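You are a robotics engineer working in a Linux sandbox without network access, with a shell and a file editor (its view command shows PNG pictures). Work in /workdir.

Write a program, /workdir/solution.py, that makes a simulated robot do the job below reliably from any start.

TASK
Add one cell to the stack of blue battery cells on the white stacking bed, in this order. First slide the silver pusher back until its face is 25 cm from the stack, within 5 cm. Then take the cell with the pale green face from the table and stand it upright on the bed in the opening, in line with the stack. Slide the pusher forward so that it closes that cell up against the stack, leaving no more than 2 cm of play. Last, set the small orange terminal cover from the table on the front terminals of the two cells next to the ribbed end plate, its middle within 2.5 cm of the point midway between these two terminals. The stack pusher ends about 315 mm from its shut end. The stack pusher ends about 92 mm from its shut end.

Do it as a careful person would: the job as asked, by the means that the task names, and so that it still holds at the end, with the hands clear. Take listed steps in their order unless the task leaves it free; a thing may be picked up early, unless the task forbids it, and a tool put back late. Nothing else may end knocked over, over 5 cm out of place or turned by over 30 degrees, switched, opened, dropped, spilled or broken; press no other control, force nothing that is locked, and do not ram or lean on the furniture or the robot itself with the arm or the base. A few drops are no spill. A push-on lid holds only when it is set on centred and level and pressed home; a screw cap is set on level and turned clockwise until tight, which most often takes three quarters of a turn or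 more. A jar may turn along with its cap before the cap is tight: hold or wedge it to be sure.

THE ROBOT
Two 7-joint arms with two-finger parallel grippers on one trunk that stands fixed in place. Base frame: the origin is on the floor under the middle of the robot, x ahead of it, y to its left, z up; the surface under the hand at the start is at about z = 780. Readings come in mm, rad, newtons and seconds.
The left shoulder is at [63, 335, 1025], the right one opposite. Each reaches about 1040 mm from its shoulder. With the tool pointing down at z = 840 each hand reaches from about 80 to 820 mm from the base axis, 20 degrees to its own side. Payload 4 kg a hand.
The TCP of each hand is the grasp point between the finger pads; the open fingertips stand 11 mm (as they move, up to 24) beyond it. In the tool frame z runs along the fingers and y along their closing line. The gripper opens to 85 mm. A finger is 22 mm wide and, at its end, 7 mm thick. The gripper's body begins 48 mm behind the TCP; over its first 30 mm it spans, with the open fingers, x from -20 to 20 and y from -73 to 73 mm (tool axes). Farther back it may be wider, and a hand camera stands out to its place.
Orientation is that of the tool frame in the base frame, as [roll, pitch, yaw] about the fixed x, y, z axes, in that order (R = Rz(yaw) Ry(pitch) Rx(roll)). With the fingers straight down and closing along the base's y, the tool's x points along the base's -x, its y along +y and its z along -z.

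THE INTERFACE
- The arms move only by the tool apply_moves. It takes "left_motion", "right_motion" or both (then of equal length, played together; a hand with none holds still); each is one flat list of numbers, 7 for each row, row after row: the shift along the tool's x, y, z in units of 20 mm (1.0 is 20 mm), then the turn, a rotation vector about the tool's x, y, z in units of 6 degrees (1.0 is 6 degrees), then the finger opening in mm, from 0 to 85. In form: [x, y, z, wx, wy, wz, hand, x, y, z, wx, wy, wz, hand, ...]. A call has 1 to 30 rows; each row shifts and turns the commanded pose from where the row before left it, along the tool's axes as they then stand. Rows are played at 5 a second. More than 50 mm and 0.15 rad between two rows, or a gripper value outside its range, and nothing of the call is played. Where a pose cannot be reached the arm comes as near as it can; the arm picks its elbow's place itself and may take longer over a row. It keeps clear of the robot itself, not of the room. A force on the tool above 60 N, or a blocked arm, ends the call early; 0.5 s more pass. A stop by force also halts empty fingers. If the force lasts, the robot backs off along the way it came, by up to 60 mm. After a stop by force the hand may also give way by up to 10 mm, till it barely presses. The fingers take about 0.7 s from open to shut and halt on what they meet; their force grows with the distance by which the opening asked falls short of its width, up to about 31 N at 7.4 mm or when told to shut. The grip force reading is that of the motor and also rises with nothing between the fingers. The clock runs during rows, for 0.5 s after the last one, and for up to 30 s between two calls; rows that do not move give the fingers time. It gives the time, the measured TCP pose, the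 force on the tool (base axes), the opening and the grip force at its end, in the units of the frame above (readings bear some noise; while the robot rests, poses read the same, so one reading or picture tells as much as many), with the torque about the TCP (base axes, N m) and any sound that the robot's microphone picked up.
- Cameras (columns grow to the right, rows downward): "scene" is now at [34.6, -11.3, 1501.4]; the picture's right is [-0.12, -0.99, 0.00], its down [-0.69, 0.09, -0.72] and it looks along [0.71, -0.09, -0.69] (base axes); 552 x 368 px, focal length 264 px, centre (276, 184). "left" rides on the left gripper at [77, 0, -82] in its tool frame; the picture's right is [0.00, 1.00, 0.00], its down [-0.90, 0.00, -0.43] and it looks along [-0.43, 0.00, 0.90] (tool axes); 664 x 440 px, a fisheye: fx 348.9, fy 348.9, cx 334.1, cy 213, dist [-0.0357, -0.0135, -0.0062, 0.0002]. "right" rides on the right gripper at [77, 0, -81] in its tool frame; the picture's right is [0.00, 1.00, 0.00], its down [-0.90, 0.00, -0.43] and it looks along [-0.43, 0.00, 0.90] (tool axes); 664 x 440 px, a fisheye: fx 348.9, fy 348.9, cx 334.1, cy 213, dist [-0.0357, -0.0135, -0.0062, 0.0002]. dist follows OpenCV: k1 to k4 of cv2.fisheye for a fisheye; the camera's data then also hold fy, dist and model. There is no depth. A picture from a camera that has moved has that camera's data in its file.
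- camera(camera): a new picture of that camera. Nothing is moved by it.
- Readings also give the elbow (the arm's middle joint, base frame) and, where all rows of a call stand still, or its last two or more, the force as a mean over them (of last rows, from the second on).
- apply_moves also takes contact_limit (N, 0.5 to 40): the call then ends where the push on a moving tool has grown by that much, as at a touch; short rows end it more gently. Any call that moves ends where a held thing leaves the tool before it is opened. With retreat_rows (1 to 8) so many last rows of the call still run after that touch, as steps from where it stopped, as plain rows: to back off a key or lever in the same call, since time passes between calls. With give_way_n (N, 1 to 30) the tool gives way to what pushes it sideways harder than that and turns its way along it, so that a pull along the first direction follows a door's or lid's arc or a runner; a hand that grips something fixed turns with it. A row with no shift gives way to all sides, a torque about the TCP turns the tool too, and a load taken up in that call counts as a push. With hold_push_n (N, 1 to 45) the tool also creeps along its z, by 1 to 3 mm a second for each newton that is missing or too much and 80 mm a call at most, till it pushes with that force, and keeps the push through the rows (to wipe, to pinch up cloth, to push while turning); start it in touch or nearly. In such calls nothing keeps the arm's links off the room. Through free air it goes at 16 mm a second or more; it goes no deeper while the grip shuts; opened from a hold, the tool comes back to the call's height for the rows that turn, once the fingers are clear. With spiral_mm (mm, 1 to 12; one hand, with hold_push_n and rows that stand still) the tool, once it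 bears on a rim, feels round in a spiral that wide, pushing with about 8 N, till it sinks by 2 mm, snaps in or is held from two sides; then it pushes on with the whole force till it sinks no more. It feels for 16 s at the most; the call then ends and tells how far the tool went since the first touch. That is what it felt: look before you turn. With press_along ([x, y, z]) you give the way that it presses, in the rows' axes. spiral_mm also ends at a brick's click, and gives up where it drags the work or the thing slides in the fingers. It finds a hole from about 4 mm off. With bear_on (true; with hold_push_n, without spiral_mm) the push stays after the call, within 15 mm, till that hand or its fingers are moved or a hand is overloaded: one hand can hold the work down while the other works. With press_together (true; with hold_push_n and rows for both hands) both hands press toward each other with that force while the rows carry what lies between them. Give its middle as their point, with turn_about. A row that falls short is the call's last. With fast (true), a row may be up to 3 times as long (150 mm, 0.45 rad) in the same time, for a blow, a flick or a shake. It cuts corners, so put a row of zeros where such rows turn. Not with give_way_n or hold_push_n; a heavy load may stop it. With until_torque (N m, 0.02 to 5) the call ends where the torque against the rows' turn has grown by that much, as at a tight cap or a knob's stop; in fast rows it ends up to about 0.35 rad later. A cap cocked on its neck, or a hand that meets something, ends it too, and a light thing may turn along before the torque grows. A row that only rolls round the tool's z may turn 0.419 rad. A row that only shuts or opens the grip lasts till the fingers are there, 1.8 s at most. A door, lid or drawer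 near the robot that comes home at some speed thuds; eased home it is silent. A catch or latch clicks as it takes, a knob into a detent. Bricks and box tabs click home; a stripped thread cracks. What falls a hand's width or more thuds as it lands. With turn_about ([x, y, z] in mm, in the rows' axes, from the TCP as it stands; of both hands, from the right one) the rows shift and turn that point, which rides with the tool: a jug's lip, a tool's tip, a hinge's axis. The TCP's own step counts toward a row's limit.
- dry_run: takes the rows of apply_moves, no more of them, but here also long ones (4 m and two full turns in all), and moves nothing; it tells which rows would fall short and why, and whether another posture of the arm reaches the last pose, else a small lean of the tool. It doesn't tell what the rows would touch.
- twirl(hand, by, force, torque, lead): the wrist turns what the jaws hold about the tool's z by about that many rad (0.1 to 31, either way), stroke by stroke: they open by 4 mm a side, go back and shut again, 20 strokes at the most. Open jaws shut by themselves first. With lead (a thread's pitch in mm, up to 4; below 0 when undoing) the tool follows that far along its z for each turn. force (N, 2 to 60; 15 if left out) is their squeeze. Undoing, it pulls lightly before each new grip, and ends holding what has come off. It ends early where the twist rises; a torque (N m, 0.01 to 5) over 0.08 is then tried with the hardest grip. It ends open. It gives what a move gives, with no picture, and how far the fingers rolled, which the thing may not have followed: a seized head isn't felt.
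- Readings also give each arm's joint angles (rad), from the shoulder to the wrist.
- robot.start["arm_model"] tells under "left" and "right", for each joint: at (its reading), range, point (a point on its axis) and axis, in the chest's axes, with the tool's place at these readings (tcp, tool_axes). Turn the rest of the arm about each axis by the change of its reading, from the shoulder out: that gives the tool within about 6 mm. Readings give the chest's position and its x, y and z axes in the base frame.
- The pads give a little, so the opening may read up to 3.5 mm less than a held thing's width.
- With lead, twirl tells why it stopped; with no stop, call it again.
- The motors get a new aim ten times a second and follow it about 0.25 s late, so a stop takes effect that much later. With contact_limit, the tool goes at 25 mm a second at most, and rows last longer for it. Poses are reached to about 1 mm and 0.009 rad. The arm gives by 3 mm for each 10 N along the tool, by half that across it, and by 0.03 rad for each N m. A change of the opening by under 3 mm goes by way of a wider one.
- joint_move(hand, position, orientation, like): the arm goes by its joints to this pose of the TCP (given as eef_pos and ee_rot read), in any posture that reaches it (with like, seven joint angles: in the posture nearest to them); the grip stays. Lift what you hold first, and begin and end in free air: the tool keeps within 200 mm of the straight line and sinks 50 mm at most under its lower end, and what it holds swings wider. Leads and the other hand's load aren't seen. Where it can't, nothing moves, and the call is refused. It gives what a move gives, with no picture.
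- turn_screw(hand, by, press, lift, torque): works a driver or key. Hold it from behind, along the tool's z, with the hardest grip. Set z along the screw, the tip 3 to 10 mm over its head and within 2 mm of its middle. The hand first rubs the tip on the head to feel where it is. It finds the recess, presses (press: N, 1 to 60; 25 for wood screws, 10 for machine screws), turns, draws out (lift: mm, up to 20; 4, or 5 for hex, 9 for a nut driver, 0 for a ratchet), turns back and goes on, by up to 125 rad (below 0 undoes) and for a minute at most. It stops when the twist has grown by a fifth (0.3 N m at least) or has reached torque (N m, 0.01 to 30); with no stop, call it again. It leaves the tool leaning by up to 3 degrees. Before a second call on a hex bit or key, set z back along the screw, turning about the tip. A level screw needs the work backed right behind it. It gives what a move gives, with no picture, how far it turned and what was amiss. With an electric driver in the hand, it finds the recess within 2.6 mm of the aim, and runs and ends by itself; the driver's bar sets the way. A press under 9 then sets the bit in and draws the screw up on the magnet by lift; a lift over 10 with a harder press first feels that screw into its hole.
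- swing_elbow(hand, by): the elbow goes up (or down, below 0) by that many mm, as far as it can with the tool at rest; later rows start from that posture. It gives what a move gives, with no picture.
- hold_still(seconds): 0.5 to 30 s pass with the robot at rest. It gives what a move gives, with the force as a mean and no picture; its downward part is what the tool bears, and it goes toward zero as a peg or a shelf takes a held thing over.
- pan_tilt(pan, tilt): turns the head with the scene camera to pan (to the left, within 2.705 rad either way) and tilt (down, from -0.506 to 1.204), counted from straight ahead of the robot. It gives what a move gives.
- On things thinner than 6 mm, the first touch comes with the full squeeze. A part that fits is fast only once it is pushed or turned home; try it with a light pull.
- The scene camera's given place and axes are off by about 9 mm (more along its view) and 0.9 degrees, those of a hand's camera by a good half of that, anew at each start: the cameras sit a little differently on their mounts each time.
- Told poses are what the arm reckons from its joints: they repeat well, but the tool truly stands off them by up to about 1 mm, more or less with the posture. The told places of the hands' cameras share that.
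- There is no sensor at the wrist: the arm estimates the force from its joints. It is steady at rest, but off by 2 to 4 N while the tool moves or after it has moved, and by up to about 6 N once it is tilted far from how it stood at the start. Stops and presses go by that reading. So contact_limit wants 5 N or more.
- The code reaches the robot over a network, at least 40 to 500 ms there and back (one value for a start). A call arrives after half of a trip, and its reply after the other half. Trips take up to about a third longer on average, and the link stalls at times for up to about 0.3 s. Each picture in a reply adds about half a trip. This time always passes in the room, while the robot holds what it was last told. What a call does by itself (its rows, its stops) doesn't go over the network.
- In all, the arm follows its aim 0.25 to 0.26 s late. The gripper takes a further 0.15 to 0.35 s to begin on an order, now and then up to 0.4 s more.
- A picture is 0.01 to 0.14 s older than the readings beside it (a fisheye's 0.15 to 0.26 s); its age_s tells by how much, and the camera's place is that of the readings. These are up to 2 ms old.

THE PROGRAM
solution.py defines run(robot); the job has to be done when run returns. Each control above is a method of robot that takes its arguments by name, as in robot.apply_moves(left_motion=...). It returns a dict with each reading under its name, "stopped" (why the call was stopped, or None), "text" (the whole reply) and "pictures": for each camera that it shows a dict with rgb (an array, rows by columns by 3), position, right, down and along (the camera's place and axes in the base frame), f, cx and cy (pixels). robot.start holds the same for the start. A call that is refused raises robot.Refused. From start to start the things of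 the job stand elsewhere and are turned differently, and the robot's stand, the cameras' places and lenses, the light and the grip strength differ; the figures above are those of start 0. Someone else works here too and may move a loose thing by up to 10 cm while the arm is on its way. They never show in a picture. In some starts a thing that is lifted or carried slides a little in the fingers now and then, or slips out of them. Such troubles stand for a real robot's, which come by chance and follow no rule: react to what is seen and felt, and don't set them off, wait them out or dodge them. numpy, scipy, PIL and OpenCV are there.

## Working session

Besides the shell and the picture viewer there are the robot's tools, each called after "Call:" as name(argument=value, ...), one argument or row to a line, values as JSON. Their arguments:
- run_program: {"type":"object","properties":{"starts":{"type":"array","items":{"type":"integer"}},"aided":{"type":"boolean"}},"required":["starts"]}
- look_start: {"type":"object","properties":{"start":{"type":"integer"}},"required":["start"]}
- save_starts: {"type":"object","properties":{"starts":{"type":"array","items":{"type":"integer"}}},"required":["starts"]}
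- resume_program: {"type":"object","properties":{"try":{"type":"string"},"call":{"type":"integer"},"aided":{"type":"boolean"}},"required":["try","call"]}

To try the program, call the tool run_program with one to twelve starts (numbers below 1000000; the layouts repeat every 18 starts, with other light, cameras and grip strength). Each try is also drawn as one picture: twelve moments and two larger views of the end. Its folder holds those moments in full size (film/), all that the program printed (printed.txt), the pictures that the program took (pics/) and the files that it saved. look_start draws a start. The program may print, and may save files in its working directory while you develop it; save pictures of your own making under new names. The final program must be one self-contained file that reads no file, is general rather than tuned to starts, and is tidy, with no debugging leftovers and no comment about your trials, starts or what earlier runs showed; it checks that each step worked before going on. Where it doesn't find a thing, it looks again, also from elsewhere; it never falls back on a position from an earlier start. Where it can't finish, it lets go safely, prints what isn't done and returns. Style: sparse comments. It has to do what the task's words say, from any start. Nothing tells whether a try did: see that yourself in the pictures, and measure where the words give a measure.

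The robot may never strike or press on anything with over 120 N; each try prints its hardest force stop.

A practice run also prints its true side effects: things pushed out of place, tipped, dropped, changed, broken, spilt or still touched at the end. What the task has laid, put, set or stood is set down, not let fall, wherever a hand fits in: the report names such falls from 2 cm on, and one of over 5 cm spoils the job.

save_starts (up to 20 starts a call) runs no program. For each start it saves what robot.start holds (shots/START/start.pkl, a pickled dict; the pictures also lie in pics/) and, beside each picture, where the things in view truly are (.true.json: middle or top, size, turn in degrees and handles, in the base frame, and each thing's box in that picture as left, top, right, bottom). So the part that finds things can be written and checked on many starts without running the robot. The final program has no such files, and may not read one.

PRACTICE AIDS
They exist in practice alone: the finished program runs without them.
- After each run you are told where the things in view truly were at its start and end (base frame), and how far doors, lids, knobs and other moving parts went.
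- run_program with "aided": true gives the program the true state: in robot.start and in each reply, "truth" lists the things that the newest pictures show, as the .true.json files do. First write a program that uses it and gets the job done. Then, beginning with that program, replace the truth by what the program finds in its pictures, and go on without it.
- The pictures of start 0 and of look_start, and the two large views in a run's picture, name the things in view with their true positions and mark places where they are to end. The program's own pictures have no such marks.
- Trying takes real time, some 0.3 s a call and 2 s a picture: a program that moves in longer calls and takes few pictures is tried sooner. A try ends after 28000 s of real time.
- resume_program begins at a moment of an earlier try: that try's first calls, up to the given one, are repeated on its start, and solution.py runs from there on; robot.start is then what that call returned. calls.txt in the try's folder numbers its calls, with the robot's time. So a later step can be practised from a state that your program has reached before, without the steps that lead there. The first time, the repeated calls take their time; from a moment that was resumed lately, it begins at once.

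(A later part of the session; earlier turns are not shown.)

Call:
run_program(
  starts=[1,2,3,4,5,8,16,17],
  aided=true,
)

```text
start 1: the program ran to its end; ended at 253 s after 184 calls; force stops 0; side effects: none; picture: runs/012_start1/film.png
truly, at the start (base frame, mm): stack pusher middle [738.0, 131.0, 899.0], slid to -80.0 (shut 90.0, open -500.0); green-faced battery cell middle [353.0, 149.0, 827.0], turned -37.0 degrees; stacking bed middle [891.0, 357.0, 872.0], turned -90.0 degrees; terminal cover middle [355.0, -131.0, 786.0], turned 2.0 degrees; first two front terminals top [776.0, -171.0, 973.0], turned -90.0 degrees; bolt middle [383.0, -300.0, 789.0], turned -90.0 degrees; busbar middle [375.0, 463.0, 787.0], turned -87.0 degrees; busbar middle [423.0, 463.0, 787.0], turned -91.0 degrees; busbar middle [375.0, 519.0, 787.0], turned -93.0 degrees; busbar middle [423.0, 519.0, 787.0], turned -94.0 degrees; busbar tray middle [400.0, 520.0, 790.0], turned -90.0 degrees
truly, at the end (base frame, mm): stack pusher middle [738.0, 44.0, 899.0], slid to 6.6 (shut 90.0, open -500.0); green-faced battery cell middle [902.0, -33.0, 922.0], turned 180.0 degrees; stacking bed middle [891.0, 357.0, 872.0], turned -90.0 degrees; terminal cover middle [783.0, -164.0, 978.0], turned -88.0 degrees; first two front terminals top [776.0, -171.0, 973.0], turned -90.0 degrees; pusher back button middle [510.0, -530.0, 832.0], slid to -0.0 (shut 0.0, open 5.0); stack press button middle [510.0, -585.0, 832.0], slid to -0.0 (shut 0.0, open 5.0); busbar middle [423.0, 463.0, 787.0], turned -91.0 degrees; busbar middle [375.0, 463.0, 787.0], turned -87.0 degrees; busbar middle [423.0, 519.0, 787.0], turned -94.0 degrees; busbar middle [375.0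, 519.0, 787.0], turned -93.0 degrees; busbar tray middle [400.0, 520.0, 790.0], turned -90.0 degrees; cell call button middle [510.0, -640.0, 832.0], slid to -0.0 (shut 0.0, open 5.0); busbar middle [423.0, 575.0, 787.0], turned -89.0 degrees; busbar middle [375.0, 575.0, 787.0], turned -94.0 degrees; height gauge block middle [410.0, 680.0, 825.0], turned -85.0 degrees
truly, parts that move: stack pusher slides from 90 (shut) to -500 (open) mm: -80 at the start, -211.9 to 6.6 on the way, 6.6 at the end; hold-down clamp slides from 0 (shut) to 10 (open) mm: -0 at the start, -0 to -0 on the way, -0 at the end; pusher back button slides from 0 (shut) to 5 (open) mm: -0 at the start, -0 to -0 on the way, -0 at the end; stack press button slides from 0 (shut) to 5 (open) mm: -0 at the start, -0 to -0 on the way, -0 at the end; cell call button slides from 0 (shut) to 5 (open) mm: -0 at the start, -0 to -0 on the way, -0 at the end
Done.

start 2: the program ran to its end; ended at 389 s after 244 calls; force stops 0; side effects: none; picture: runs/012_start2/film.png
truly, at the start (base frame, mm): stack pusher middle [738.0, 131.0, 899.0], slid to -80.0 (shut 90.0, open -500.0); green-faced battery cell middle [338.0, 142.0, 827.0], turned 111.0 degrees; stacking bed middle [891.0, 357.0, 872.0], turned -90.0 degrees; terminal cover middle [374.0, -167.0, 786.0], turned 146.0 degrees; first two front terminals top [776.0, -171.0, 973.0], turned -90.0 degrees; bolt middle [400.0, -300.0, 789.0], turned -90.0 degrees
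truly, at the end (base frame, mm): stack pusher middle [738.0, 44.0, 899.0], slid to 7.3 (shut 90.0, open -500.0); green-faced battery cell middle [901.0, -34.0, 922.0], turned 0.0 degrees; stacking bed middle [891.0, 357.0, 872.0], turned -90.0 degrees; terminal cover middle [374.0, -167.0, 786.0], turned 146.0 degrees; first two front terminals top [776.0, -171.0, 973.0], turned -90.0 degrees; pusher back button middle [510.0, -530.0, 832.0], slid to -0.0 (shut 0.0, open 5.0); stack press button middle [510.0, -585.0, 832.0], slid to -0.0 (shut 0.0, open 5.0); busbar middle [423.0, 463.0, 787.0], turned -91.0 degrees; busbar middle [375.0, 463.0, 787.0], turned -87.0 degrees; busbar middle [423.0, 519.0, 787.0], turned -94.0 degrees; busbar middle [375.0, 519.0, 787.0], turned -93.0 degrees; busbar tray middle [400.0, 520.0, 790.0], turned -90.0 degrees; cell call button middle [510.0, -640.0, 832.0], slid to -0.0 (shut 0.0, open 5.0); busbar middle [423.0, 575.0, 787.0], turned -89.0 degrees; busbar middle [375.0, 575.0, 787.0], turned -94.0 degrees; height gauge block middle [410.0, 680.0, 825.0], turned -85.0 degrees
truly, parts that move: stack pusher slides from 90 (shut) to -500 (open) mm: -80 at the start, -213.2 to 7.3 on the way, 7.3 at the end; hold-down clamp slides from 0 (shut) to 10 (open) mm: -0 at the start, -0 to -0 on the way, -0 at the end; pusher back button slides from 0 (shut) to 5 (open) mm: -0 at the start, -0 to -0 on the way, -0 at the end; stack press button slides from 0 (shut) to 5 (open) mm: -0 at the start, -0 to -0 on the way, -0 at the end; cell call button slides from 0 (shut) to 5 (open) mm: -0 at the start, -0 to -0 on the way, -0 at the end
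Stopped: the cover could not be set on the terminals. Not done: set the cover on.

start 3: the program ran to its end; ended at 250 s after 185 calls; force stops 0; side effects: none; picture: runs/012_start3/film.png
truly, at the start (base frame, mm): stack pusher middle [738.0, 81.0, 899.0], slid to -80.0 (shut 90.0, open -500.0); green-faced battery cell middle [429.0, 116.0, 827.0], turned -44.0 degrees; stacking bed middle [891.0, 307.0, 872.0], turned -90.0 degrees; terminal cover middle [412.0, -185.0, 786.0], turned 137.0 degrees; first two front terminals top [776.0, -221.0, 973.0], turned -90.0 degrees; bolt middle [408.0, -350.0, 789.0], turned -90.0 degrees
truly, at the end (base frame, mm): stack pusher middle [738.0, -5.0, 899.0], slid to 6.2 (shut 90.0, open -500.0); green-faced battery cell middle [901.0, -82.0, 922.0], turned -180.0 degrees; stacking bed middle [891.0, 307.0, 872.0], turned -90.0 degrees; terminal cover middle [781.0, -215.0, 978.0], turned 92.0 degrees; first two front terminals top [777.0, -221.0, 973.0], turned -90.0 degrees; pusher back button middle [510.0, -580.0, 832.0], slid to -0.0 (shut 0.0, open 5.0); height gauge block middle [410.0, 630.0, 825.0], turned -85.0 degrees; busbar middle [375.0, 469.0, 787.0], turned -93.0 degrees; busbar middle [423.0, 469.0, 787.0], turned -94.0 degrees; busbar tray middle [400.0, 470.0, 790.0], turned -90.0 degrees; busbar middle [375.0, 525.0, 787.0], turned -94.0 degrees; busbar middle [423.0, 525.0, 787.0], turned -89.0 degrees; stack press button middle [510.0, -635.0, 832.0], slid to -0.0 (shut 0.0, open 5.0); busbar middle [375.0, 413.0, 787.0], turned -87.0 degrees; busbar middle [423.0, 413.0, 787.0], turned -91.0 degrees; bolt middle [408.0, -350.0, 789.0], turned -90.0 degrees
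truly, parts that move: stack pusher slides from 90 (shut) to -500 (open) mm: -80 at the start, -213.2 to 6.2 on the way, 6.2 at the end; hold-down clamp slides from 0 (shut) to 10 (open) mm: -0 at the start, -0 to -0 on the way, -0 at the end; pusher back button slides from 0 (shut) to 5 (open) mm: -0 at the start, -0 to -0 on the way, -0 at the end; stack press button slides from 0 (shut) to 5 (open) mm: -0 at the start, -0 to -0 on the way, -0 at the end
Done.

start 4: the program ran to its end; ended at 351 s after 231 calls; force stops 0; side effects: none; picture: runs/012_start4/film.png
truly, at the start (base frame, mm): stack pusher middle [738.0, 31.0, 899.0], slid to -80.0 (shut 90.0, open -500.0); green-faced battery cell middle [329.0, 30.0, 827.0], turned 111.0 degrees; stacking bed middle [891.0, 257.0, 872.0], turned -90.0 degrees; terminal cover middle [324.0, -237.0, 786.0], turned 91.0 degrees; first two front terminals top [776.0, -271.0, 973.0], turned -90.0 degrees
truly, at the end (base frame, mm): stack pusher middle [738.0, -56.0, 899.0], slid to 6.6 (shut 90.0, open -500.0); green-faced battery cell middle [899.0, -133.0, 922.0], turned 0.0 degrees; stacking bed middle [891.0, 257.0, 872.0], turned -90.0 degrees; terminal cover middle [780.0, -266.0, 978.0], turned -89.0 degrees; first two front terminals top [776.0, -271.0, 973.0], turned -90.0 degrees; height gauge block middle [410.0, 580.0, 825.0], turned -85.0 degrees; pusher back button middle [510.0, -630.0, 832.0], slid to -0.0 (shut 0.0, open 5.0); busbar middle [423.0, 475.0, 787.0], turned -89.0 degrees; busbar middle [375.0, 475.0, 787.0], turned -94.0 degrees; busbar middle [423.0, 419.0, 787.0], turned -94.0 degrees; busbar middle [375.0, 419.0, 787.0], turned -93.0 degrees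; busbar tray middle [400.0, 420.0, 790.0], turned -90.0 degrees; bolt middle [363.0, -400.0, 789.0], turned -90.0 degrees; busbar middle [423.0, 363.0, 787.0], turned -91.0 degrees; busbar middle [375.0, 363.0, 787.0], turned -87.0 degrees; stack press button middle [510.0, -685.0, 832.0], slid to -0.0 (shut 0.0, open 5.0)
truly, parts that move: stack pusher slides from 90 (shut) to -500 (open) mm: -80 at the start, -211.3 to 6.6 on the way, 6.6 at the end; hold-down clamp slides from 0 (shut) to 10 (open) mm: -0 at the start, -0 to -0 on the way, -0 at the end; pusher back button slides from 0 (shut) to 5 (open) mm: -0 at the start, -0 to -0 on the way, -0 at the end; middle cupboard left door turns from 0 (shut) to 110 (open) degrees: 0 at the start, 0 to 0 on the way, 0 at the end; stack press button slides from 0 (shut) to 5 (open) mm: -0 at the start, -0 to -0 on the way, -0 at the end
Done.

start 5: the program ran to its end; ended at 366 s after 247 calls; force stops 0; side effects: none; picture: runs/012_start5/film.png
truly, at the start (base frame, mm): stack pusher middle [738.0, 31.0, 899.0], slid to -80.0 (shut 90.0, open -500.0); green-faced battery cell middle [348.0, 60.0, 827.0], turned -40.0 degrees; stacking bed middle [891.0, 257.0, 872.0], turned -90.0 degrees; terminal cover middle [372.0, -265.0, 786.0], turned 136.0 degrees; first two front terminals top [776.0, -271.0, 973.0], turned -90.0 degrees; busbar middle [423.0, 363.0, 787.0], turned -91.0 degrees; busbar middle [375.0, 363.0, 787.0], turned -87.0 degrees; bolt middle [345.0, -400.0, 789.0], turned -90.0 degrees; busbar middle [423.0, 419.0, 787.0], turned -94.0 degrees
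truly, at the end (base frame, mm): stack pusher middle [738.0, -56.0, 899.0], slid to 7.0 (shut 90.0, open -500.0); green-faced battery cell middle [901.0, -133.0, 922.0], turned 180.0 degrees; stacking bed middle [891.0, 257.0, 872.0], turned -90.0 degrees; terminal cover middle [372.0, -265.0, 786.0], turned 136.0 degrees; first two front terminals top [776.0, -271.0, 973.0], turned -90.0 degrees; height gauge block middle [410.0, 580.0, 825.0], turned -85.0 degrees; pusher back button middle [510.0, -630.0, 832.0], slid to -0.0 (shut 0.0, open 5.0); busbar middle [375.0, 475.0, 787.0], turned -94.0 degrees; busbar middle [423.0, 475.0, 787.0], turned -89.0 degrees; busbar middle [375.0, 419.0, 787.0], turned -93.0 degrees; busbar middle [423.0, 419.0, 787.0], turned -94.0 degrees; busbar tray middle [400.0, 420.0, 790.0], turned -90.0 degrees; bolt middle [345.0, -400.0, 789.0], turned -90.0 degrees; busbar middle [375.0, 363.0, 787.0], turned -87.0 degrees; busbar middle [423.0, 363.0, 787.0], turned -91.0 degrees; stack press button middle [510.0, -685.0, 832.0], slid to -0.0 (shut 0.0, open 5.0)
truly, parts that move: stack pusher slides from 90 (shut) to -500 (open) mm: -80 at the start, -212.8 to 7 on the way, 7 at the end; hold-down clamp slides from 0 (shut) to 10 (open) mm: -0 at the start, -0 to -0 on the way, -0 at the end; pusher back button slides from 0 (shut) to 5 (open) mm: -0 at the start, -0 to -0 on the way, -0 at the end; stack press button slides from 0 (shut) to 5 (open) mm: -0 at the start, -0 to -0 on the way, -0 at the end
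Stopped: the cover could not be set on the terminals. Not done: set the cover on.

start 8: the program ran to its end; ended at 367 s after 245 calls; force stops 4, the hardest at 86 N; side effects: none; picture: runs/012_start8/film.png
truly, at the start (base frame, mm): stack pusher middle [738.0, 81.0, 899.0], slid to -80.0 (shut 90.0, open -500.0); green-faced battery cell middle [341.0, 91.0, 827.0], turned 164.0 degrees; stacking bed middle [891.0, 307.0, 872.0], turned -90.0 degrees; terminal cover middle [342.0, -201.0, 786.0], turned 23.0 degrees; first two front terminals top [776.0, -221.0, 973.0], turned -90.0 degrees; bolt middle [372.0, -350.0, 789.0], turned -90.0 degrees; busbar middle [423.0, 413.0, 787.0], turned -91.0 degrees; busbar middle [375.0, 413.0, 787.0], turned -87.0 degrees
truly, at the end (base frame, mm): stack pusher middle [738.0, -6.0, 899.0], slid to 7.3 (shut 90.0, open -500.0); green-faced battery cell middle [900.0, -84.0, 922.0], turned 180.0 degrees; stacking bed middle [891.0, 307.0, 872.0], turned -90.0 degrees; terminal cover middle [480.0, -352.0, 786.0], turned -35.0 degrees; first two front terminals top [776.0, -221.0, 973.0], turned -90.0 degrees; pusher back button middle [510.0, -580.0, 832.0], slid to -0.0 (shut 0.0, open 5.0); height gauge block middle [410.0, 630.0, 825.0], turned -85.0 degrees; busbar middle [423.0, 469.0, 787.0], turned -94.0 degrees; busbar middle [375.0, 469.0, 787.0], turned -93.0 degrees; busbar tray middle [400.0, 470.0, 790.0], turned -90.0 degrees; stack press button middle [510.0, -635.0, 832.0], slid to -0.0 (shut 0.0, open 5.0); busbar middle [423.0, 525.0, 787.0], turned -89.0 degrees; busbar middle [375.0, 525.0, 787.0], turned -94.0 degrees; busbar middle [423.0, 413.0, 787.0],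 turned -91.0 degrees; busbar middle [375.0, 413.0, 787.0], turned -87.0 degrees; bolt middle [372.0, -350.0, 789.0], turned -90.0 degrees
truly, parts that move: stack pusher slides from 90 (shut) to -500 (open) mm: -80 at the start, -211.3 to 7.3 on the way, 7.3 at the end; hold-down clamp slides from 0 (shut) to 10 (open) mm: -0 at the start, -0 to -0 on the way, -0 at the end; pusher back button slides from 0 (shut) to 5 (open) mm: -0 at the start, -0 to -0 on the way, -0 at the end; stack press button slides from 0 (shut) to 5 (open) mm: -0 at the start, -0 to -0 on the way, -0 at the end; cell call button slides from 0 (shut) to 5 (open) mm: -0 at the start, -0 to -0 on the way, -0 at the end
Stopped: the cover could not be set on the terminals. Not done: set the cover on.

start 16: the program ran to its end; ended at 271 s after 206 calls; force stops 0; side effects: none; picture: runs/012_start16/film.png
truly, at the start (base frame, mm): stack pusher middle [788.0, 131.0, 899.0], slid to -80.0 (shut 90.0, open -500.0); green-faced battery cell middle [514.0, 150.0, 827.0], turned -90.0 degrees; stacking bed middle [941.0, 357.0, 872.0], turned -90.0 degrees; terminal cover middle [499.0, -134.0, 786.0], turned -75.0 degrees; first two front terminals top [826.0, -171.0, 973.0], turned -90.0 degrees; bolt middle [514.0, -300.0, 789.0], turned -90.0 degrees
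truly, at the end (base frame, mm): stack pusher middle [788.0, 44.0, 899.0], slid to 6.9 (shut 90.0, open -500.0); green-faced battery cell middle [950.0, -33.0, 922.0], turned 180.0 degrees; stacking bed middle [941.0, 357.0, 872.0], turned -90.0 degrees; terminal cover middle [832.0, -164.0, 978.0], turned -88.0 degrees; first two front terminals top [826.0, -171.0, 973.0], turned -90.0 degrees; pusher back button middle [560.0, -530.0, 832.0], slid to -0.0 (shut 0.0, open 5.0); busbar middle [425.0, 463.0, 787.0], turned -87.0 degrees; busbar middle [425.0, 519.0, 787.0], turned -93.0 degrees; stack press button middle [560.0, -585.0, 832.0], slid to -0.0 (shut 0.0, open 5.0); busbar tray middle [450.0, 520.0, 790.0], turned -90.0 degrees; busbar middle [473.0, 463.0, 787.0], turned -91.0 degrees; busbar middle [473.0, 519.0, 787.0], turned -94.0 degrees; busbar middle [425.0, 575.0, 787.0], turned -94.0 degrees; busbar middle [473.0, 575.0, 787.0], turned -89.0 degrees; height gauge block middle [460.0, 680.0, 825.0], turned -85.0 degrees; cell call button middle [560.0, -640.0, 832.0], slid to -0.0 (shut 0.0, open 5.0)
truly, parts that move: stack pusher slides from 90 (shut) to -500 (open) mm: -80 at the start, -213.5 to 6.9 on the way, 6.9 at the end; hold-down clamp slides from 0 (shut) to 10 (open) mm: -0 at the start, -0 to -0 on the way, -0 at the end; pusher back button slides from 0 (shut) to 5 (open) mm: -0 at the start, -0 to -0 on the way, -0 at the end; stack press button slides from 0 (shut) to 5 (open) mm: -0 at the start, -0 to -0 on the way, -0 at the end; cell call button slides from 0 (shut) to 5 (open) mm: -0 at the start, -0 to -0 on the way, -0 at the end
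Done.

start 17: the program ran to its end; ended at 309 s after 205 calls; force stops 0; side effects: none; picture: runs/012_start17/film.png
truly, at the start (base frame, mm): stack pusher middle [738.0, 131.0, 899.0], slid to -80.0 (shut 90.0, open -500.0); green-faced battery cell middle [387.0, 169.0, 827.0], turned 46.0 degrees; stacking bed middle [891.0, 357.0, 872.0], turned -90.0 degrees; terminal cover middle [375.0, -170.0, 786.0], turned 17.0 degrees; first two front terminals top [776.0, -171.0, 973.0], turned -90.0 degrees; bolt middle [397.0, -300.0, 789.0], turned -90.0 degrees; busbar middle [423.0, 463.0, 787.0], turned -91.0 degrees; busbar middle [375.0, 463.0, 787.0], turned -87.0 degrees
truly, at the end (base frame, mm): stack pusher middle [738.0, 45.0, 899.0], slid to 6.2 (shut 90.0, open -500.0); green-faced battery cell middle [901.0, -33.0, 922.0], turned 0.0 degrees; stacking bed middle [891.0, 357.0, 872.0], turned -90.0 degrees; terminal cover middle [783.0, -167.0, 978.0], turned -91.0 degrees; first two front terminals top [776.0, -171.0, 973.0], turned -90.0 degrees; pusher back button middle [510.0, -530.0, 832.0], slid to -0.0 (shut 0.0, open 5.0); stack press button middle [510.0, -585.0, 832.0], slid to -0.0 (shut 0.0, open 5.0); busbar middle [423.0, 463.0, 787.0], turned -91.0 degrees; busbar middle [375.0, 463.0, 787.0], turned -87.0 degrees; busbar middle [423.0, 519.0, 787.0], turned -94.0 degrees; busbar middle [375.0, 519.0, 787.0], turned -93.0 degrees; busbar tray middle [400.0, 520.0, 790.0], turned -90.0 degrees; cell call button middle [510.0, -640.0, 832.0], slid to -0.0 (shut 0.0, open 5.0); busbar middle [423.0, 575.0, 787.0], turned -89.0 degrees; busbar middle [375.0, 575.0, 787.0], turned -94.0 degrees; height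 gauge block middle [410.0, 680.0, 825.0], turned -85.0 degrees
truly, parts that move: stack pusher slides from 90 (shut) to -500 (open) mm: -80 at the start, -211.9 to 6.2 on the way, 6.2 at the end; hold-down clamp slides from 0 (shut) to 10 (open) mm: -0 at the start, -0 to -0 on the way, -0 at the end; pusher back button slides from 0 (shut) to 5 (open) mm: -0 at the start, -0 to -0 on the way, -0 at the end; middle cupboard left door turns from 0 (shut) to 110 (open) degrees: 0 at the start, 0 to 0 on the way, 0 at the end; stack press button slides from 0 (shut) to 5 (open) mm: -0 at the start, -0 to -0 on the way, -0 at the end; cell call button slides from 0 (shut) to 5 (open) mm: -0 at the start, -0 to -0 on the way, -0 at the end
Done.
```

```bash
cd /workdir; cat dev/p0_head.py dev/p1_arm.py
```

```text
"""Adds a cell to the battery stack: pusher back, cell in, pusher forward, terminal cover on.

Lengths are in mm, angles in degrees. The left hand works the pusher; the right hand carries.
The arm cannot hold the cell out over the middle of the bed, so it stands the cell on the ledge
in front of the opening and slides it in from there by its near end.
"""
import itertools

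import cv2
import numpy as np
from scipy.optimize import least_squares
from scipy.spatial.transform import Rotation as Rot
LOG = open("log.txt", "w")  # DEV
def log(*a): print(*a, file=LOG, flush=True)  # DEV
np.set_printoptions(precision=1, suppress=True, linewidth=200)  # DEV

UP = np.array([0.0, 0.0, 1.0])
TABLE = 780.0
CLEAR = TABLE + 310
HOVER = 90.0

CELL_LENGTH, CELL_WIDTH, CELL_HEIGHT = 300.0, 26.0, 95.0
TERMINAL_OUT, PITCH = 124.0, 27.0
COVER_LENGTH, COVER_WIDTH, COVER_HEIGHT = 47.0, 26.0, 12.0

# The shape of the machine, in the axes of Station.
BED, LEDGE = -CELL_HEIGHT, 28 - CELL_HEIGHT
LEDGE_FRONT, LEDGE_BACK, FAR_RAIL = -250.0, -152.0, 39.0
PAD_U, RIB_U, RIB_TOP, RIB_BEHIND_FACE = -129.0, -230.0, -9.0, 71.5
SHUT_FROM_FIRST_CELL = 82.0
SLOT = 80.0
WATCH = -70, -40, 10, 40, 320

OPENING, OPEN_TRAVEL = 250.0, 315.0
MOST_PLAY, CLOSED_TRAVEL = 20.0, 92.0

CAMERA_IN_TOOL = np.array([77.0, 0.0, -81.5])
CAMERA_LEAN = 25.5


class Failed(Exception):
    pass


def axes(yaw):
    """Rows: level direction of the yaw, its left, up."""
    return Rot.from_euler("z", yaw, degrees=True).as_matrix().T


def bearing(v):
    return np.degrees(np.arctan2(v[1], v[0]))


def wrap(angle, period=360.0):
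    return (angle + period / 2) % period - period / 2


def leaning(heading, lean):
    """Tool axes: fingers leaning from straight down toward the heading, camera on top."""
    return Rot.from_euler("yz", [-lean, heading], degrees=True).as_matrix() @ np.diag([1.0, -1.0, -1.0])


def viewing(target, heading, slant, distance):
    """Tool pose whose camera faces the target from that far, slanted from the vertical."""
    R = leaning(heading, slant + CAMERA_LEAN)
    return np.asarray(target) - distance * leaning(heading, slant)[:, 2] - R @ CAMERA_IN_TOOL, R

# ---------------------------------------------------------------- arms

def spin(axis, angle):
    x, y, z = axis
    K = np.array([[0, -z, y], [z, 0, -x], [-y, x, 0]])
    return np.eye(3) + np.sin(angle) * K + (1 - np.cos(angle)) * K @ K


class Kinematics:
    def __init__(self, start, name):
        model, chest = start["arm_model"][name], np.array(start["chest position"], float)
        self.at = np.array(model["at"])
        self.low, self.high = np.array(model["range"]).T
        self.points = np.array(model["point"]) + chest
        self.axes = np.array(model["axis"]) / np.linalg.norm(model["axis"], axis=1)[:, None]
        self.tcp = np.array(model["tcp"]) + chest
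        self.tool = Rot.from_matrix(np.array(model["tool_axes"]).T).as_matrix()
        self.outward = np.sign(self.points[1, 1])

    def forward(self, q):
        R, t = np.eye(3), np.zeros(3)
        points, spins = np.empty((7, 3)), np.empty((7, 3))
        for i in range(7):
            points[i], spins[i] = R @ self.points[i] + t, R @ self.axes[i]
            R = R @ spin(self.axes[i], q[i] - self.at[i])
            t = points[i] - R @ self.points[i]
        return R @ self.tcp + t, R @ self.tool, points, spins

    def solve(self, p, R, q, rounds=50):
        """Joint angles near q that reach the pose with the elbow high, or None."""
        q = np.array(q, float)
        for k in range(rounds):
            tcp, tool, points, spins = self.forward(q)
            miss = np.r_[(p - tcp) / 300, Rot.from_matrix(R @ tool.T).as_rotvec()]
            J = np.vstack([np.cross(spins, tcp - points).T / 300, spins.T])
            inverse = J.T @ np.linalg.inv(J @ J.T + 1e-3 * np.eye(6))
            pull = np.zeros(7)
            if k < rounds - 8:
                pull[:3] = np.cross(spins[:3], points[3] - points[:3]) @ [0, 0.3 * self.outward, 1] / 1500
                pull += 0.5 * (np.maximum(self.low + 0.4 - q, 0) - np.maximum(q - self.high + 0.4, 0))
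            dq = inverse @ (miss - J @ pull) + pull
            q = np.clip(q + dq * min(1, 0.4 / (np.abs(dq).max() + 1e-9)), self.low, self.high)
        return q if np.linalg.norm(miss) < 0.005 else None

    def margin(self, q):
        return min((q - self.low).min(), (self.high - q).min())

    def postures(self, p, R):
        """Postures that reach the pose, the most comfortable first."""
        seeds = [[0.4, 0.5, 0, 1.4, roll, 1.1, turn] for roll in (-1.2, 0, 1.2) for turn in (-1.8, 0, 1.8)]
        found = []
        for q in (self.solve(p, R, seed) for seed in seeds):
            if q is not None and all(np.abs(q - other).max() > 0.5 for other in found):
                found.append(q)
        return sorted(found, key=lambda q: 0.1 * abs(q[4]) + 0.1 * (q[5] < 0) - min(self.margin(q), 0.35)
                      - self.forward(q)[2][3, 2] / 1000)


class Hand:
    """One arm. p and R are its measured pose, aim its commanded one."""

    def __init__(self, robot, name):
        self.robot, self.name = robot, name
        self.arm = Kinematics(robot.start, name)
        self.mount = np.zeros(6)
        self.read(robot.start)
        self.aim = self.p, self.R
        self.opening = min(85.0, self.width)

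    def read(self, reply):
        self.p = np.array(reply[self.name + "_eef_pos"], float)
        self.R = Rot.from_euler("xyz", reply[self.name + "_ee_rot"]).as_matrix()
        self.q = np.array(reply[self.name + "_joint angles"], float)
        self.force = np.array(reply[self.name + "_ft_force"], float)
        self.width = reply[self.name + "_grip_width"]
        self.stopped = reply["stopped"]
        if self.stopped:
            self.aim = self.p, self.R
        log("   .", self.name, reply["clock"], self.p, "off", (self.p - getattr(self, "aim", [self.p])[0]).round(1), "F", self.force, "w", self.width, self.q.round(1), self.stopped or "")  # DEV

    def rows(self, poses, step, turn):
        p, R = self.aim
        for goal, Q in poses:
            w = Rot.from_matrix(R.T @ Q).as_rotvec()
            n = int(np.ceil(max(np.linalg.norm(goal - p) / step, np.degrees(np.linalg.norm(w)) / turn, 1)))
            shift, roll = (goal - p) / n, Rot.from_rotvec(w / n).as_matrix()
            for _ in range(n):
                row = [*(R.T @ shift / 20), *(np.degrees(w / n) / 6), self.opening]
                p, R = p + shift, R @ roll
                yield [float(v) for v in row], (p, R)

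    def move(self, *poses, step=40.0, turn=7.0, **options):
        """Straight lines through the poses; tells whether they were played to the end."""
        rows = list(self.rows(poses, step, turn))
        for i in range(0, len(rows), 30):
            part = rows[i:i + 30]
            self.aim = part[-1][1]
            self.read(self.robot.apply_moves(**{self.name + "_motion": sum((r for r, _ in part), [])}, **options))
            if self.stopped:
                return False
        return True

    def shift(self, by, **options):
        return self.move((self.aim[0] + by, self.aim[1]), **options)

    def rest(self, rows=3):
        return self.move(*[self.aim] * rows)

    def grip(self, opening):
        self.opening = opening
        self.rest()

    def near(self, p, R):
        return np.linalg.norm(self.p - p) < 7 and Rot.from_matrix(self.R.T @ R).magnitude() < 0.05

    def reaches(self, *poses):
        rows = sum((row for row, _ in self.rows(poses, 150, 25)), [])
        try:
            text = self.robot.dry_run(**{self.name + "_motion": rows})["text"]
            log("   dry", text[:150])  # DEV
            return "fall short" not in text
        except self.robot.Refused:
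            return False

    def rise(self):
        if self.p[2] < CLEAR - 5:
            self.shift((CLEAR - self.aim[0][2]) * UP)

    def swing(self, p, R):
        """By the joints to a pose in free air, in a comfortable posture."""
        for q in self.arm.postures(p, R):
            try:
                reply = self.robot.joint_move(hand=self.name, position=p.tolist(), like=q.tolist(),
                                              orientation=Rot.from_matrix(R).as_euler("xyz").tolist())
            except self.robot.Refused:
                log("   refused", q)  # DEV
                continue
            self.aim = p, R
            self.read(reply)
            if self.near(p, R):
                return True
            self.aim = self.p, self.R
        return False

    def go(self, p, R, afresh=False):
        """Over everything on the bench to a pose; tells whether it got there."""
        over = np.array([p[0], p[1], max(p[2], CLEAR)])
        log(" go", self.name, p, round(bearing(R[:, 0])), round(np.degrees(np.arccos(-R[2, 2]))))  # DEV
        self.rise()
        if afresh or not self.reaches((over, R), (p, R)):
            if not (self.swing(over, R) and self.reaches((p, R))):
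                return False
        return self.move((over, R), (p, R), (p, R)) and self.near(p, R)

    def draw(self, way, goal, within=0.7):
        """Drags what is held until the tool stands at goal along the way; the aim leads by what the arm gives."""
        for _ in range(12):
            miss = goal - self.p @ way
            if abs(miss) < within:
                return True
            if not self.shift(miss * way, step=5, contact_limit=35):
                break
        return False

    def ease(self):
        self.move((self.p, self.aim[1]), step=5)

    def let_go(self, by=20.0):
        self.grip(min(self.width + by, 85.0))
        self.shift(45 * UP, step=12)
        self.opening = 85.0
        self.rise()
        self.rest(2)
        self.aim = self.p, self.R

    def look(self):
        self.rest(1)
        reply = self.robot.camera(camera=self.name)
        log("   truth", [(t["name"][:9], t.get("centre"), t.get("now"), t.get("yaw"), t.get("tilt")) for t in reply.get("truth", []) if t["name"][:7] in ("green-f", "stack p", "termina") and "button" not in t["name"]])  # DEV
        return View(reply["pictures"][self.name], self.mount)

    def search(self, find, target, heading, distance, angles=((0, 25), (25, 42), (-20, 38), (45, 15))):
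        """What find makes out in a picture of the target, tried from several sides, or None."""
        for turn, slant in angles:
            if self.go(*viewing(target, heading + turn, slant, distance)):
                found = find(self.look())
                log(" found", found)  # DEV
                if found is not None:
                    return found
        return None
```

```bash
cd /workdir; cat dev/p2_vis.py dev/p3_station.py
```

```text
# ---------------------------------------------------------------- pictures

class View:
    """A fisheye picture; mount corrects its camera's pose (shift and turn, in the camera's axes)."""

    def __init__(self, pic, mount):
        self.pic, self.rgb = pic, pic["rgb"]
        told = np.array([pic["right"], pic["down"], pic["along"]], float)
        self.p = np.array(pic["position"], float) + mount[:3] @ told
        self.R = Rot.from_rotvec(mount[3:], degrees=True).as_matrix() @ told
        self.f, self.c, self.k = np.array([pic["f"], pic["fy"]]), np.array([pic["cx"], pic["cy"]]), pic["dist"]

    def bend(self, t):
        return 1 + t ** 2 * (self.k[0] + t ** 2 * (self.k[1] + t ** 2 * (self.k[2] + t ** 2 * self.k[3])))

    def project(self, points):
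        v = (np.asarray(points, float) - self.p) @ self.R.T
        r = np.hypot(v[..., :1], v[..., 1:2]) + 1e-9
        t = np.minimum(np.arctan2(r, v[..., 2:]), 1.3)
        return v[..., :2] * t * self.bend(t) / r * self.f + self.c

    def ray(self, pixels):
        m = (np.asarray(pixels, float) - self.c) / self.f
        t = r = np.hypot(m[..., :1], m[..., 1:]) + 1e-9
        for _ in range(10):
            t = r / self.bend(t)
        return np.concatenate([m * np.sin(t) / r, np.cos(t)], -1) @ self.R

    def at_height(self, pixels, z):
        d = self.ray(pixels)
        return self.p + d * (z - self.p[2]) / np.minimum(d[..., 2:], -1e-3)

    def flatten(self, grid):
        pixels = self.project(grid).astype(np.float32)
        return cv2.remap(self.rgb, pixels[..., 0], pixels[..., 1], cv2.INTER_LINEAR).astype(np.float32)


def patch(centre, frame, along, across, step=1.0):
    """Grid of points round the centre; its rows follow frame[0], its columns frame[1]."""
    i, j = np.arange(-along, along + step / 2, step), np.arange(-across, across + step / 2, step)
    return np.asarray(centre, float) + i[:, None, None] * frame[0] + j[None, :, None] * frame[1]


def correlate(image, pattern, noise=3.0):
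    pattern, size = np.float32(pattern - pattern.mean()), pattern.shape[::-1]
    spread = np.maximum(cv2.blur(image * image, size) - cv2.blur(image, size) ** 2, 0)
    return cv2.filter2D(image, -1, pattern / pattern.std() / pattern.size) / np.sqrt(spread + noise ** 2)


def find_terminals(view, grid, least=0.72):
    """Terminals lying along a 1 mm grid's rows, the clearest first.

    A terminal is a white dot on a dark-rimmed pad. In glare only the rim shows; it counts for less.
    """
    grey = view.flatten(grid).mean(2)
    u, v = np.mgrid[-12:13, -6:7]
    dot = correlate(grey, np.clip((4.3 - np.hypot(u, v)) / 2, 0, 1))
    ends = cv2.erode(cv2.blur(grey, (11, 1)), np.ones((9, 1)))
    sides = cv2.erode(cv2.blur(grey, (1, 21)), np.ones((1, 5)))
    edge = np.max([np.roll(ends, 20, 0), np.roll(ends, -20, 0), np.roll(sides, 10, 1), np.roll(sides, -10, 1)], 0)
    dot *= np.clip(8 * (1 - edge / (cv2.GaussianBlur(grey, (0, 0), 1) + 1)), 0, 1)
    u, v = np.mgrid[-21:22, -11:12]
    rim = correlate(grey, -np.exp(-np.maximum(np.abs(u) - 20, np.abs(v) - 10) ** 2 / 2.5))
    score = np.maximum(dot, least + 0.1 * (rim - least))
    peaks = (score > least) & (score == cv2.dilate(score, np.ones((31, 19))))
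    found = []
    for i, j in sorted(np.argwhere(peaks[1:-1, 1:-1]) + 1, key=lambda at: -score[tuple(at)]):
        point, match = grid[i, j].copy(), dot if dot[i, j] == score[i, j] else rim
        for (a, b, c), way in ((match[i - 1:i + 2, j], grid[1, 0]), (match[i, j - 1:j + 2], grid[0, 1])):
            point += (way - grid[0, 0]) * np.clip((c - a) / (2 * (2 * b - a - c) + 1e-9), -1, 1)
        found.append(point)
    return np.reshape(found, (-1, 3))


def has_blue_band(view, top, yaw):
    """Whether a cell's top lies there: bright, and bluer in the middle than on either side of it."""
    red, _, blue = view.flatten(patch(top, axes(yaw), 90, 7)).transpose(2, 0, 1)
    before, band, after = (np.median(1 - red[part] / (blue[part] + 1)) for part in np.s_[:55, 66:115, 126:])
    log("   band", top, round(before, 2), round(band, 2), round(after, 2), blue[66:115].min(), blue[66:115].mean())  # DEV
    return band > max(before, after) + 0.04 and blue[66:115].min() > 0.75 * blue[66:115].mean() > 90


def find_cell(view, centre, reach, yaws):
    """Top middle and yaw of an upright cell whose top is level with the centre, or None."""
    for yaw in yaws:
        dots = find_terminals(view, patch(centre, axes(yaw), *reach))
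        for a, b in ((a, b) for i, a in enumerate(dots) for b in dots[:i]):
            length, turn = np.linalg.norm(a - b), wrap(bearing(a - b) - yaw, 180)
            if abs(length - 2 * TERMINAL_OUT) < 7 and abs(turn) < 7 and has_blue_band(view, (a + b) / 2, yaw + turn):
                return (a + b) / 2, yaw + turn
    return None


def find_cover(view, centre, frame, reach):
    """Middle and yaw of the orange cover, its middle level with the centre, or None."""
    grid = patch(centre, frame, *reach)
    red, green, blue = cv2.GaussianBlur(view.flatten(grid), (0, 0), 0.8).transpose(2, 0, 1)
    orange = (red - blue > 0.25 * red + 15) & (red - green > 0.6 * (green - blue))
    mask = cv2.morphologyEx(orange.astype(np.uint8), cv2.MORPH_OPEN, np.ones((3, 3)))
    for outline in cv2.findContours(mask, cv2.RETR_EXTERNAL, cv2.CHAIN_APPROX_NONE)[0]:
        corners = grid[0, 0] + cv2.boxPoints(cv2.minAreaRect(outline))[:, ::-1] @ frame[:2]
        short, long = sorted([corners[1] - corners[0], corners[2] - corners[1]], key=np.linalg.norm)
        width, length = np.linalg.norm(short), np.linalg.norm(long)
        left, top, columns, rows = cv2.boundingRect(outline)
        filled = mask[top:top + rows, left:left + columns].sum() / ((width + 1) * (length + 1))
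        log("   blob", corners.mean(0), round(width), round(length), round(filled, 2), view.flatten(patch(corners.mean(0), frame, 5, 5)).mean((0, 1))) if length > 25 else 0  # DEV
        if -6 < length - COVER_LENGTH < 12 and -5 < width - COVER_WIDTH < 12 and filled > 0.8:
            return corners.mean(0), bearing(long)
    return None

# ---------------------------------------------------------------- the stack and its pusher

def stack_pattern(points, scales=(1.0,)):
    """The points that lie most like the terminals of a stack of cells, and their places on that lattice."""
    best, found = 0.0, (np.zeros((0, 3)), np.zeros((0, 2)))
    for yaw, scale, front in itertools.product(range(-30, 31), scales, points):
        flat = (points - front) @ axes(yaw)[:2].T * scale
        place = np.c_[2 * TERMINAL_OUT * (flat[:, 0] > TERMINAL_OUT), PITCH * np.round(flat[:, 1] / PITCH)]
        fit = 1 - (np.linalg.norm(flat - place, axis=1) / 5) ** 2
        paired = (fit > 0) & (((place[:, 1:] == place[:, 1]) @ (fit > 0).astype(int)) == 2)
        if fit[paired].sum() > best:
            best, found = fit[paired].sum(), (points[paired], place[paired])
    return found


def adjust(sightings, marks, mount):
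    """The camera's mount and the marks' places that best explain the sightings (picture, mark numbers, pixels)."""
    def misses(x):
        points = x[6:].reshape(-1, 3)
        seen = [(View(pic, x[:6]).project(points[which]) - pixels).ravel() / 0.5 for pic, which, pixels in sightings]
        return np.concatenate(seen + [x[:3] / 3, x[3:6] / 0.6, (points - marks).ravel() / 50])

    x = least_squares(misses, np.r_[mount, marks.ravel()], loss="soft_l1", x_scale="jac", max_nfev=40).x
    return x[6:].reshape(-1, 3), x[:6]


class Station:
    """Axes of the stack: u along the cells, v toward the pusher, w up, from the top middle of the last cell."""

    def __init__(self, terminals, places):
        spread = terminals - terminals.mean(0)
        nominal = places - places.mean(0)
        self.yaw = np.degrees(np.angle(np.sum((spread[:, :2] @ [1, 1j]) * (nominal @ [1, -1j]))))
        self.frame = axes(self.yaw)
        flat = terminals @ self.frame.T
        rows = np.unique(places[:, 1])
        across = np.array([flat[places[:, 1] == row, 1].mean() for row in rows])
        along = np.median(flat[:, 0] - places[:, 0]) + TERMINAL_OUT
        self.origin = np.array([along, across[-1], np.median(flat[:, 2])]) @ self.frame
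        self.cells = across - across[-1]
        self.first_top = flat[places[:, 1] == rows[0], 2].mean() - self.origin[2]

    def at(self, u, v, w):
        return self.origin + np.array([u, v, w]) @ self.frame

    def of(self, point):
        return (point - self.origin) @ self.frame.T


def survey(hand):
    """Finds the stack, and on its terminals the true mount of this hand's camera."""
    scales = np.arange(0.94, 1.07, 0.015)
    for y, slant in ((-150, 30), (100, 30), (-400, 30), (-150, 15)):
        if hand.go(*viewing([800, y, TABLE + 190], 0, slant, 370), afresh=True):
            grid = patch([880, y, TABLE + 190], axes(0), 280, 280)
            marks, places = stack_pattern(find_terminals(hand.look(), grid), scales)
            if len(marks) >= 6:
                break
    else:
        raise Failed("the stack was not found")
    station, sightings = Station(marks, places), []
    log(" coarse", len(marks), station.origin, station.yaw, station.cells)  # DEV
    for u, v, turn, slant, distance in ((-60, -40, 0, 30, 350), (-90, -50, 0, 50, 330), (-25, -50, 0, 25, 300),
                                        (-100, 70, 0, 20, 280), (-70, -20, -25, 35, 310), (-25, -50, 50, 30, 300), WATCH):
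        if not hand.go(*viewing(station.at(u, v, 0), station.yaw + turn, slant, distance)):
            continue
        view, which = hand.look(), []
        dots = find_terminals(view, patch(station.at(0, -50, 0), station.frame, 170, 150), 0.78)
        dots = dots[np.abs(np.abs(station.of(dots)[:, 0]) - TERMINAL_OUT) < 15]
        for dot in dots:
            apart = np.linalg.norm((marks - dot)[:, :2], axis=1)
            which.append(apart.argmin() if apart.min() < 12 else len(marks))
            marks = marks if apart.min() < 12 else np.vstack([marks, dot])
        sightings.append((view.pic, np.array(which, int), view.project(dots)))
        marks, hand.mount = adjust(sightings, marks, hand.mount)
        terminals, places = stack_pattern(marks, scales)
        if len(terminals) >= 6:
            station = Station(terminals, places)
        log(" survey", len(dots), len(marks), len(terminals), hand.mount, station.origin, round(station.yaw, 2), station.cells, round(station.first_top, 1))  # DEV
    if len(sightings) < 4 or np.abs(np.diff(station.cells) - PITCH).max() > 3:
        raise Failed("the stack could not be measured")
    return station


def pusher_face(view, station):
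    """v of the edge of the pusher's black front pad against the white bed, or None."""
    grid = patch(station.at(PAD_U, 260, 0), station.frame, 7, 235)
    v, grey = station.of(grid[0])[:, 1], np.median(view.flatten(grid).mean(2), axis=0)
    contrast = [np.median(grey[i - 16:i - 2]) / (grey[i + 3:i + 20].max() + 10) * (grey[i + 20] > 0)
                - grey[i + 2] / (grey[i - 2] + 1) for i in range(16, len(v) - 20)]
    i = int(np.argmax(contrast)) + 16
    fall = np.maximum(-np.diff(grey[i - 4:i + 5]), 0) ** 2
    return fall @ (v[i - 4:i + 4] + 0.5) / fall.sum() if max(contrast) > 0.8 else None
```

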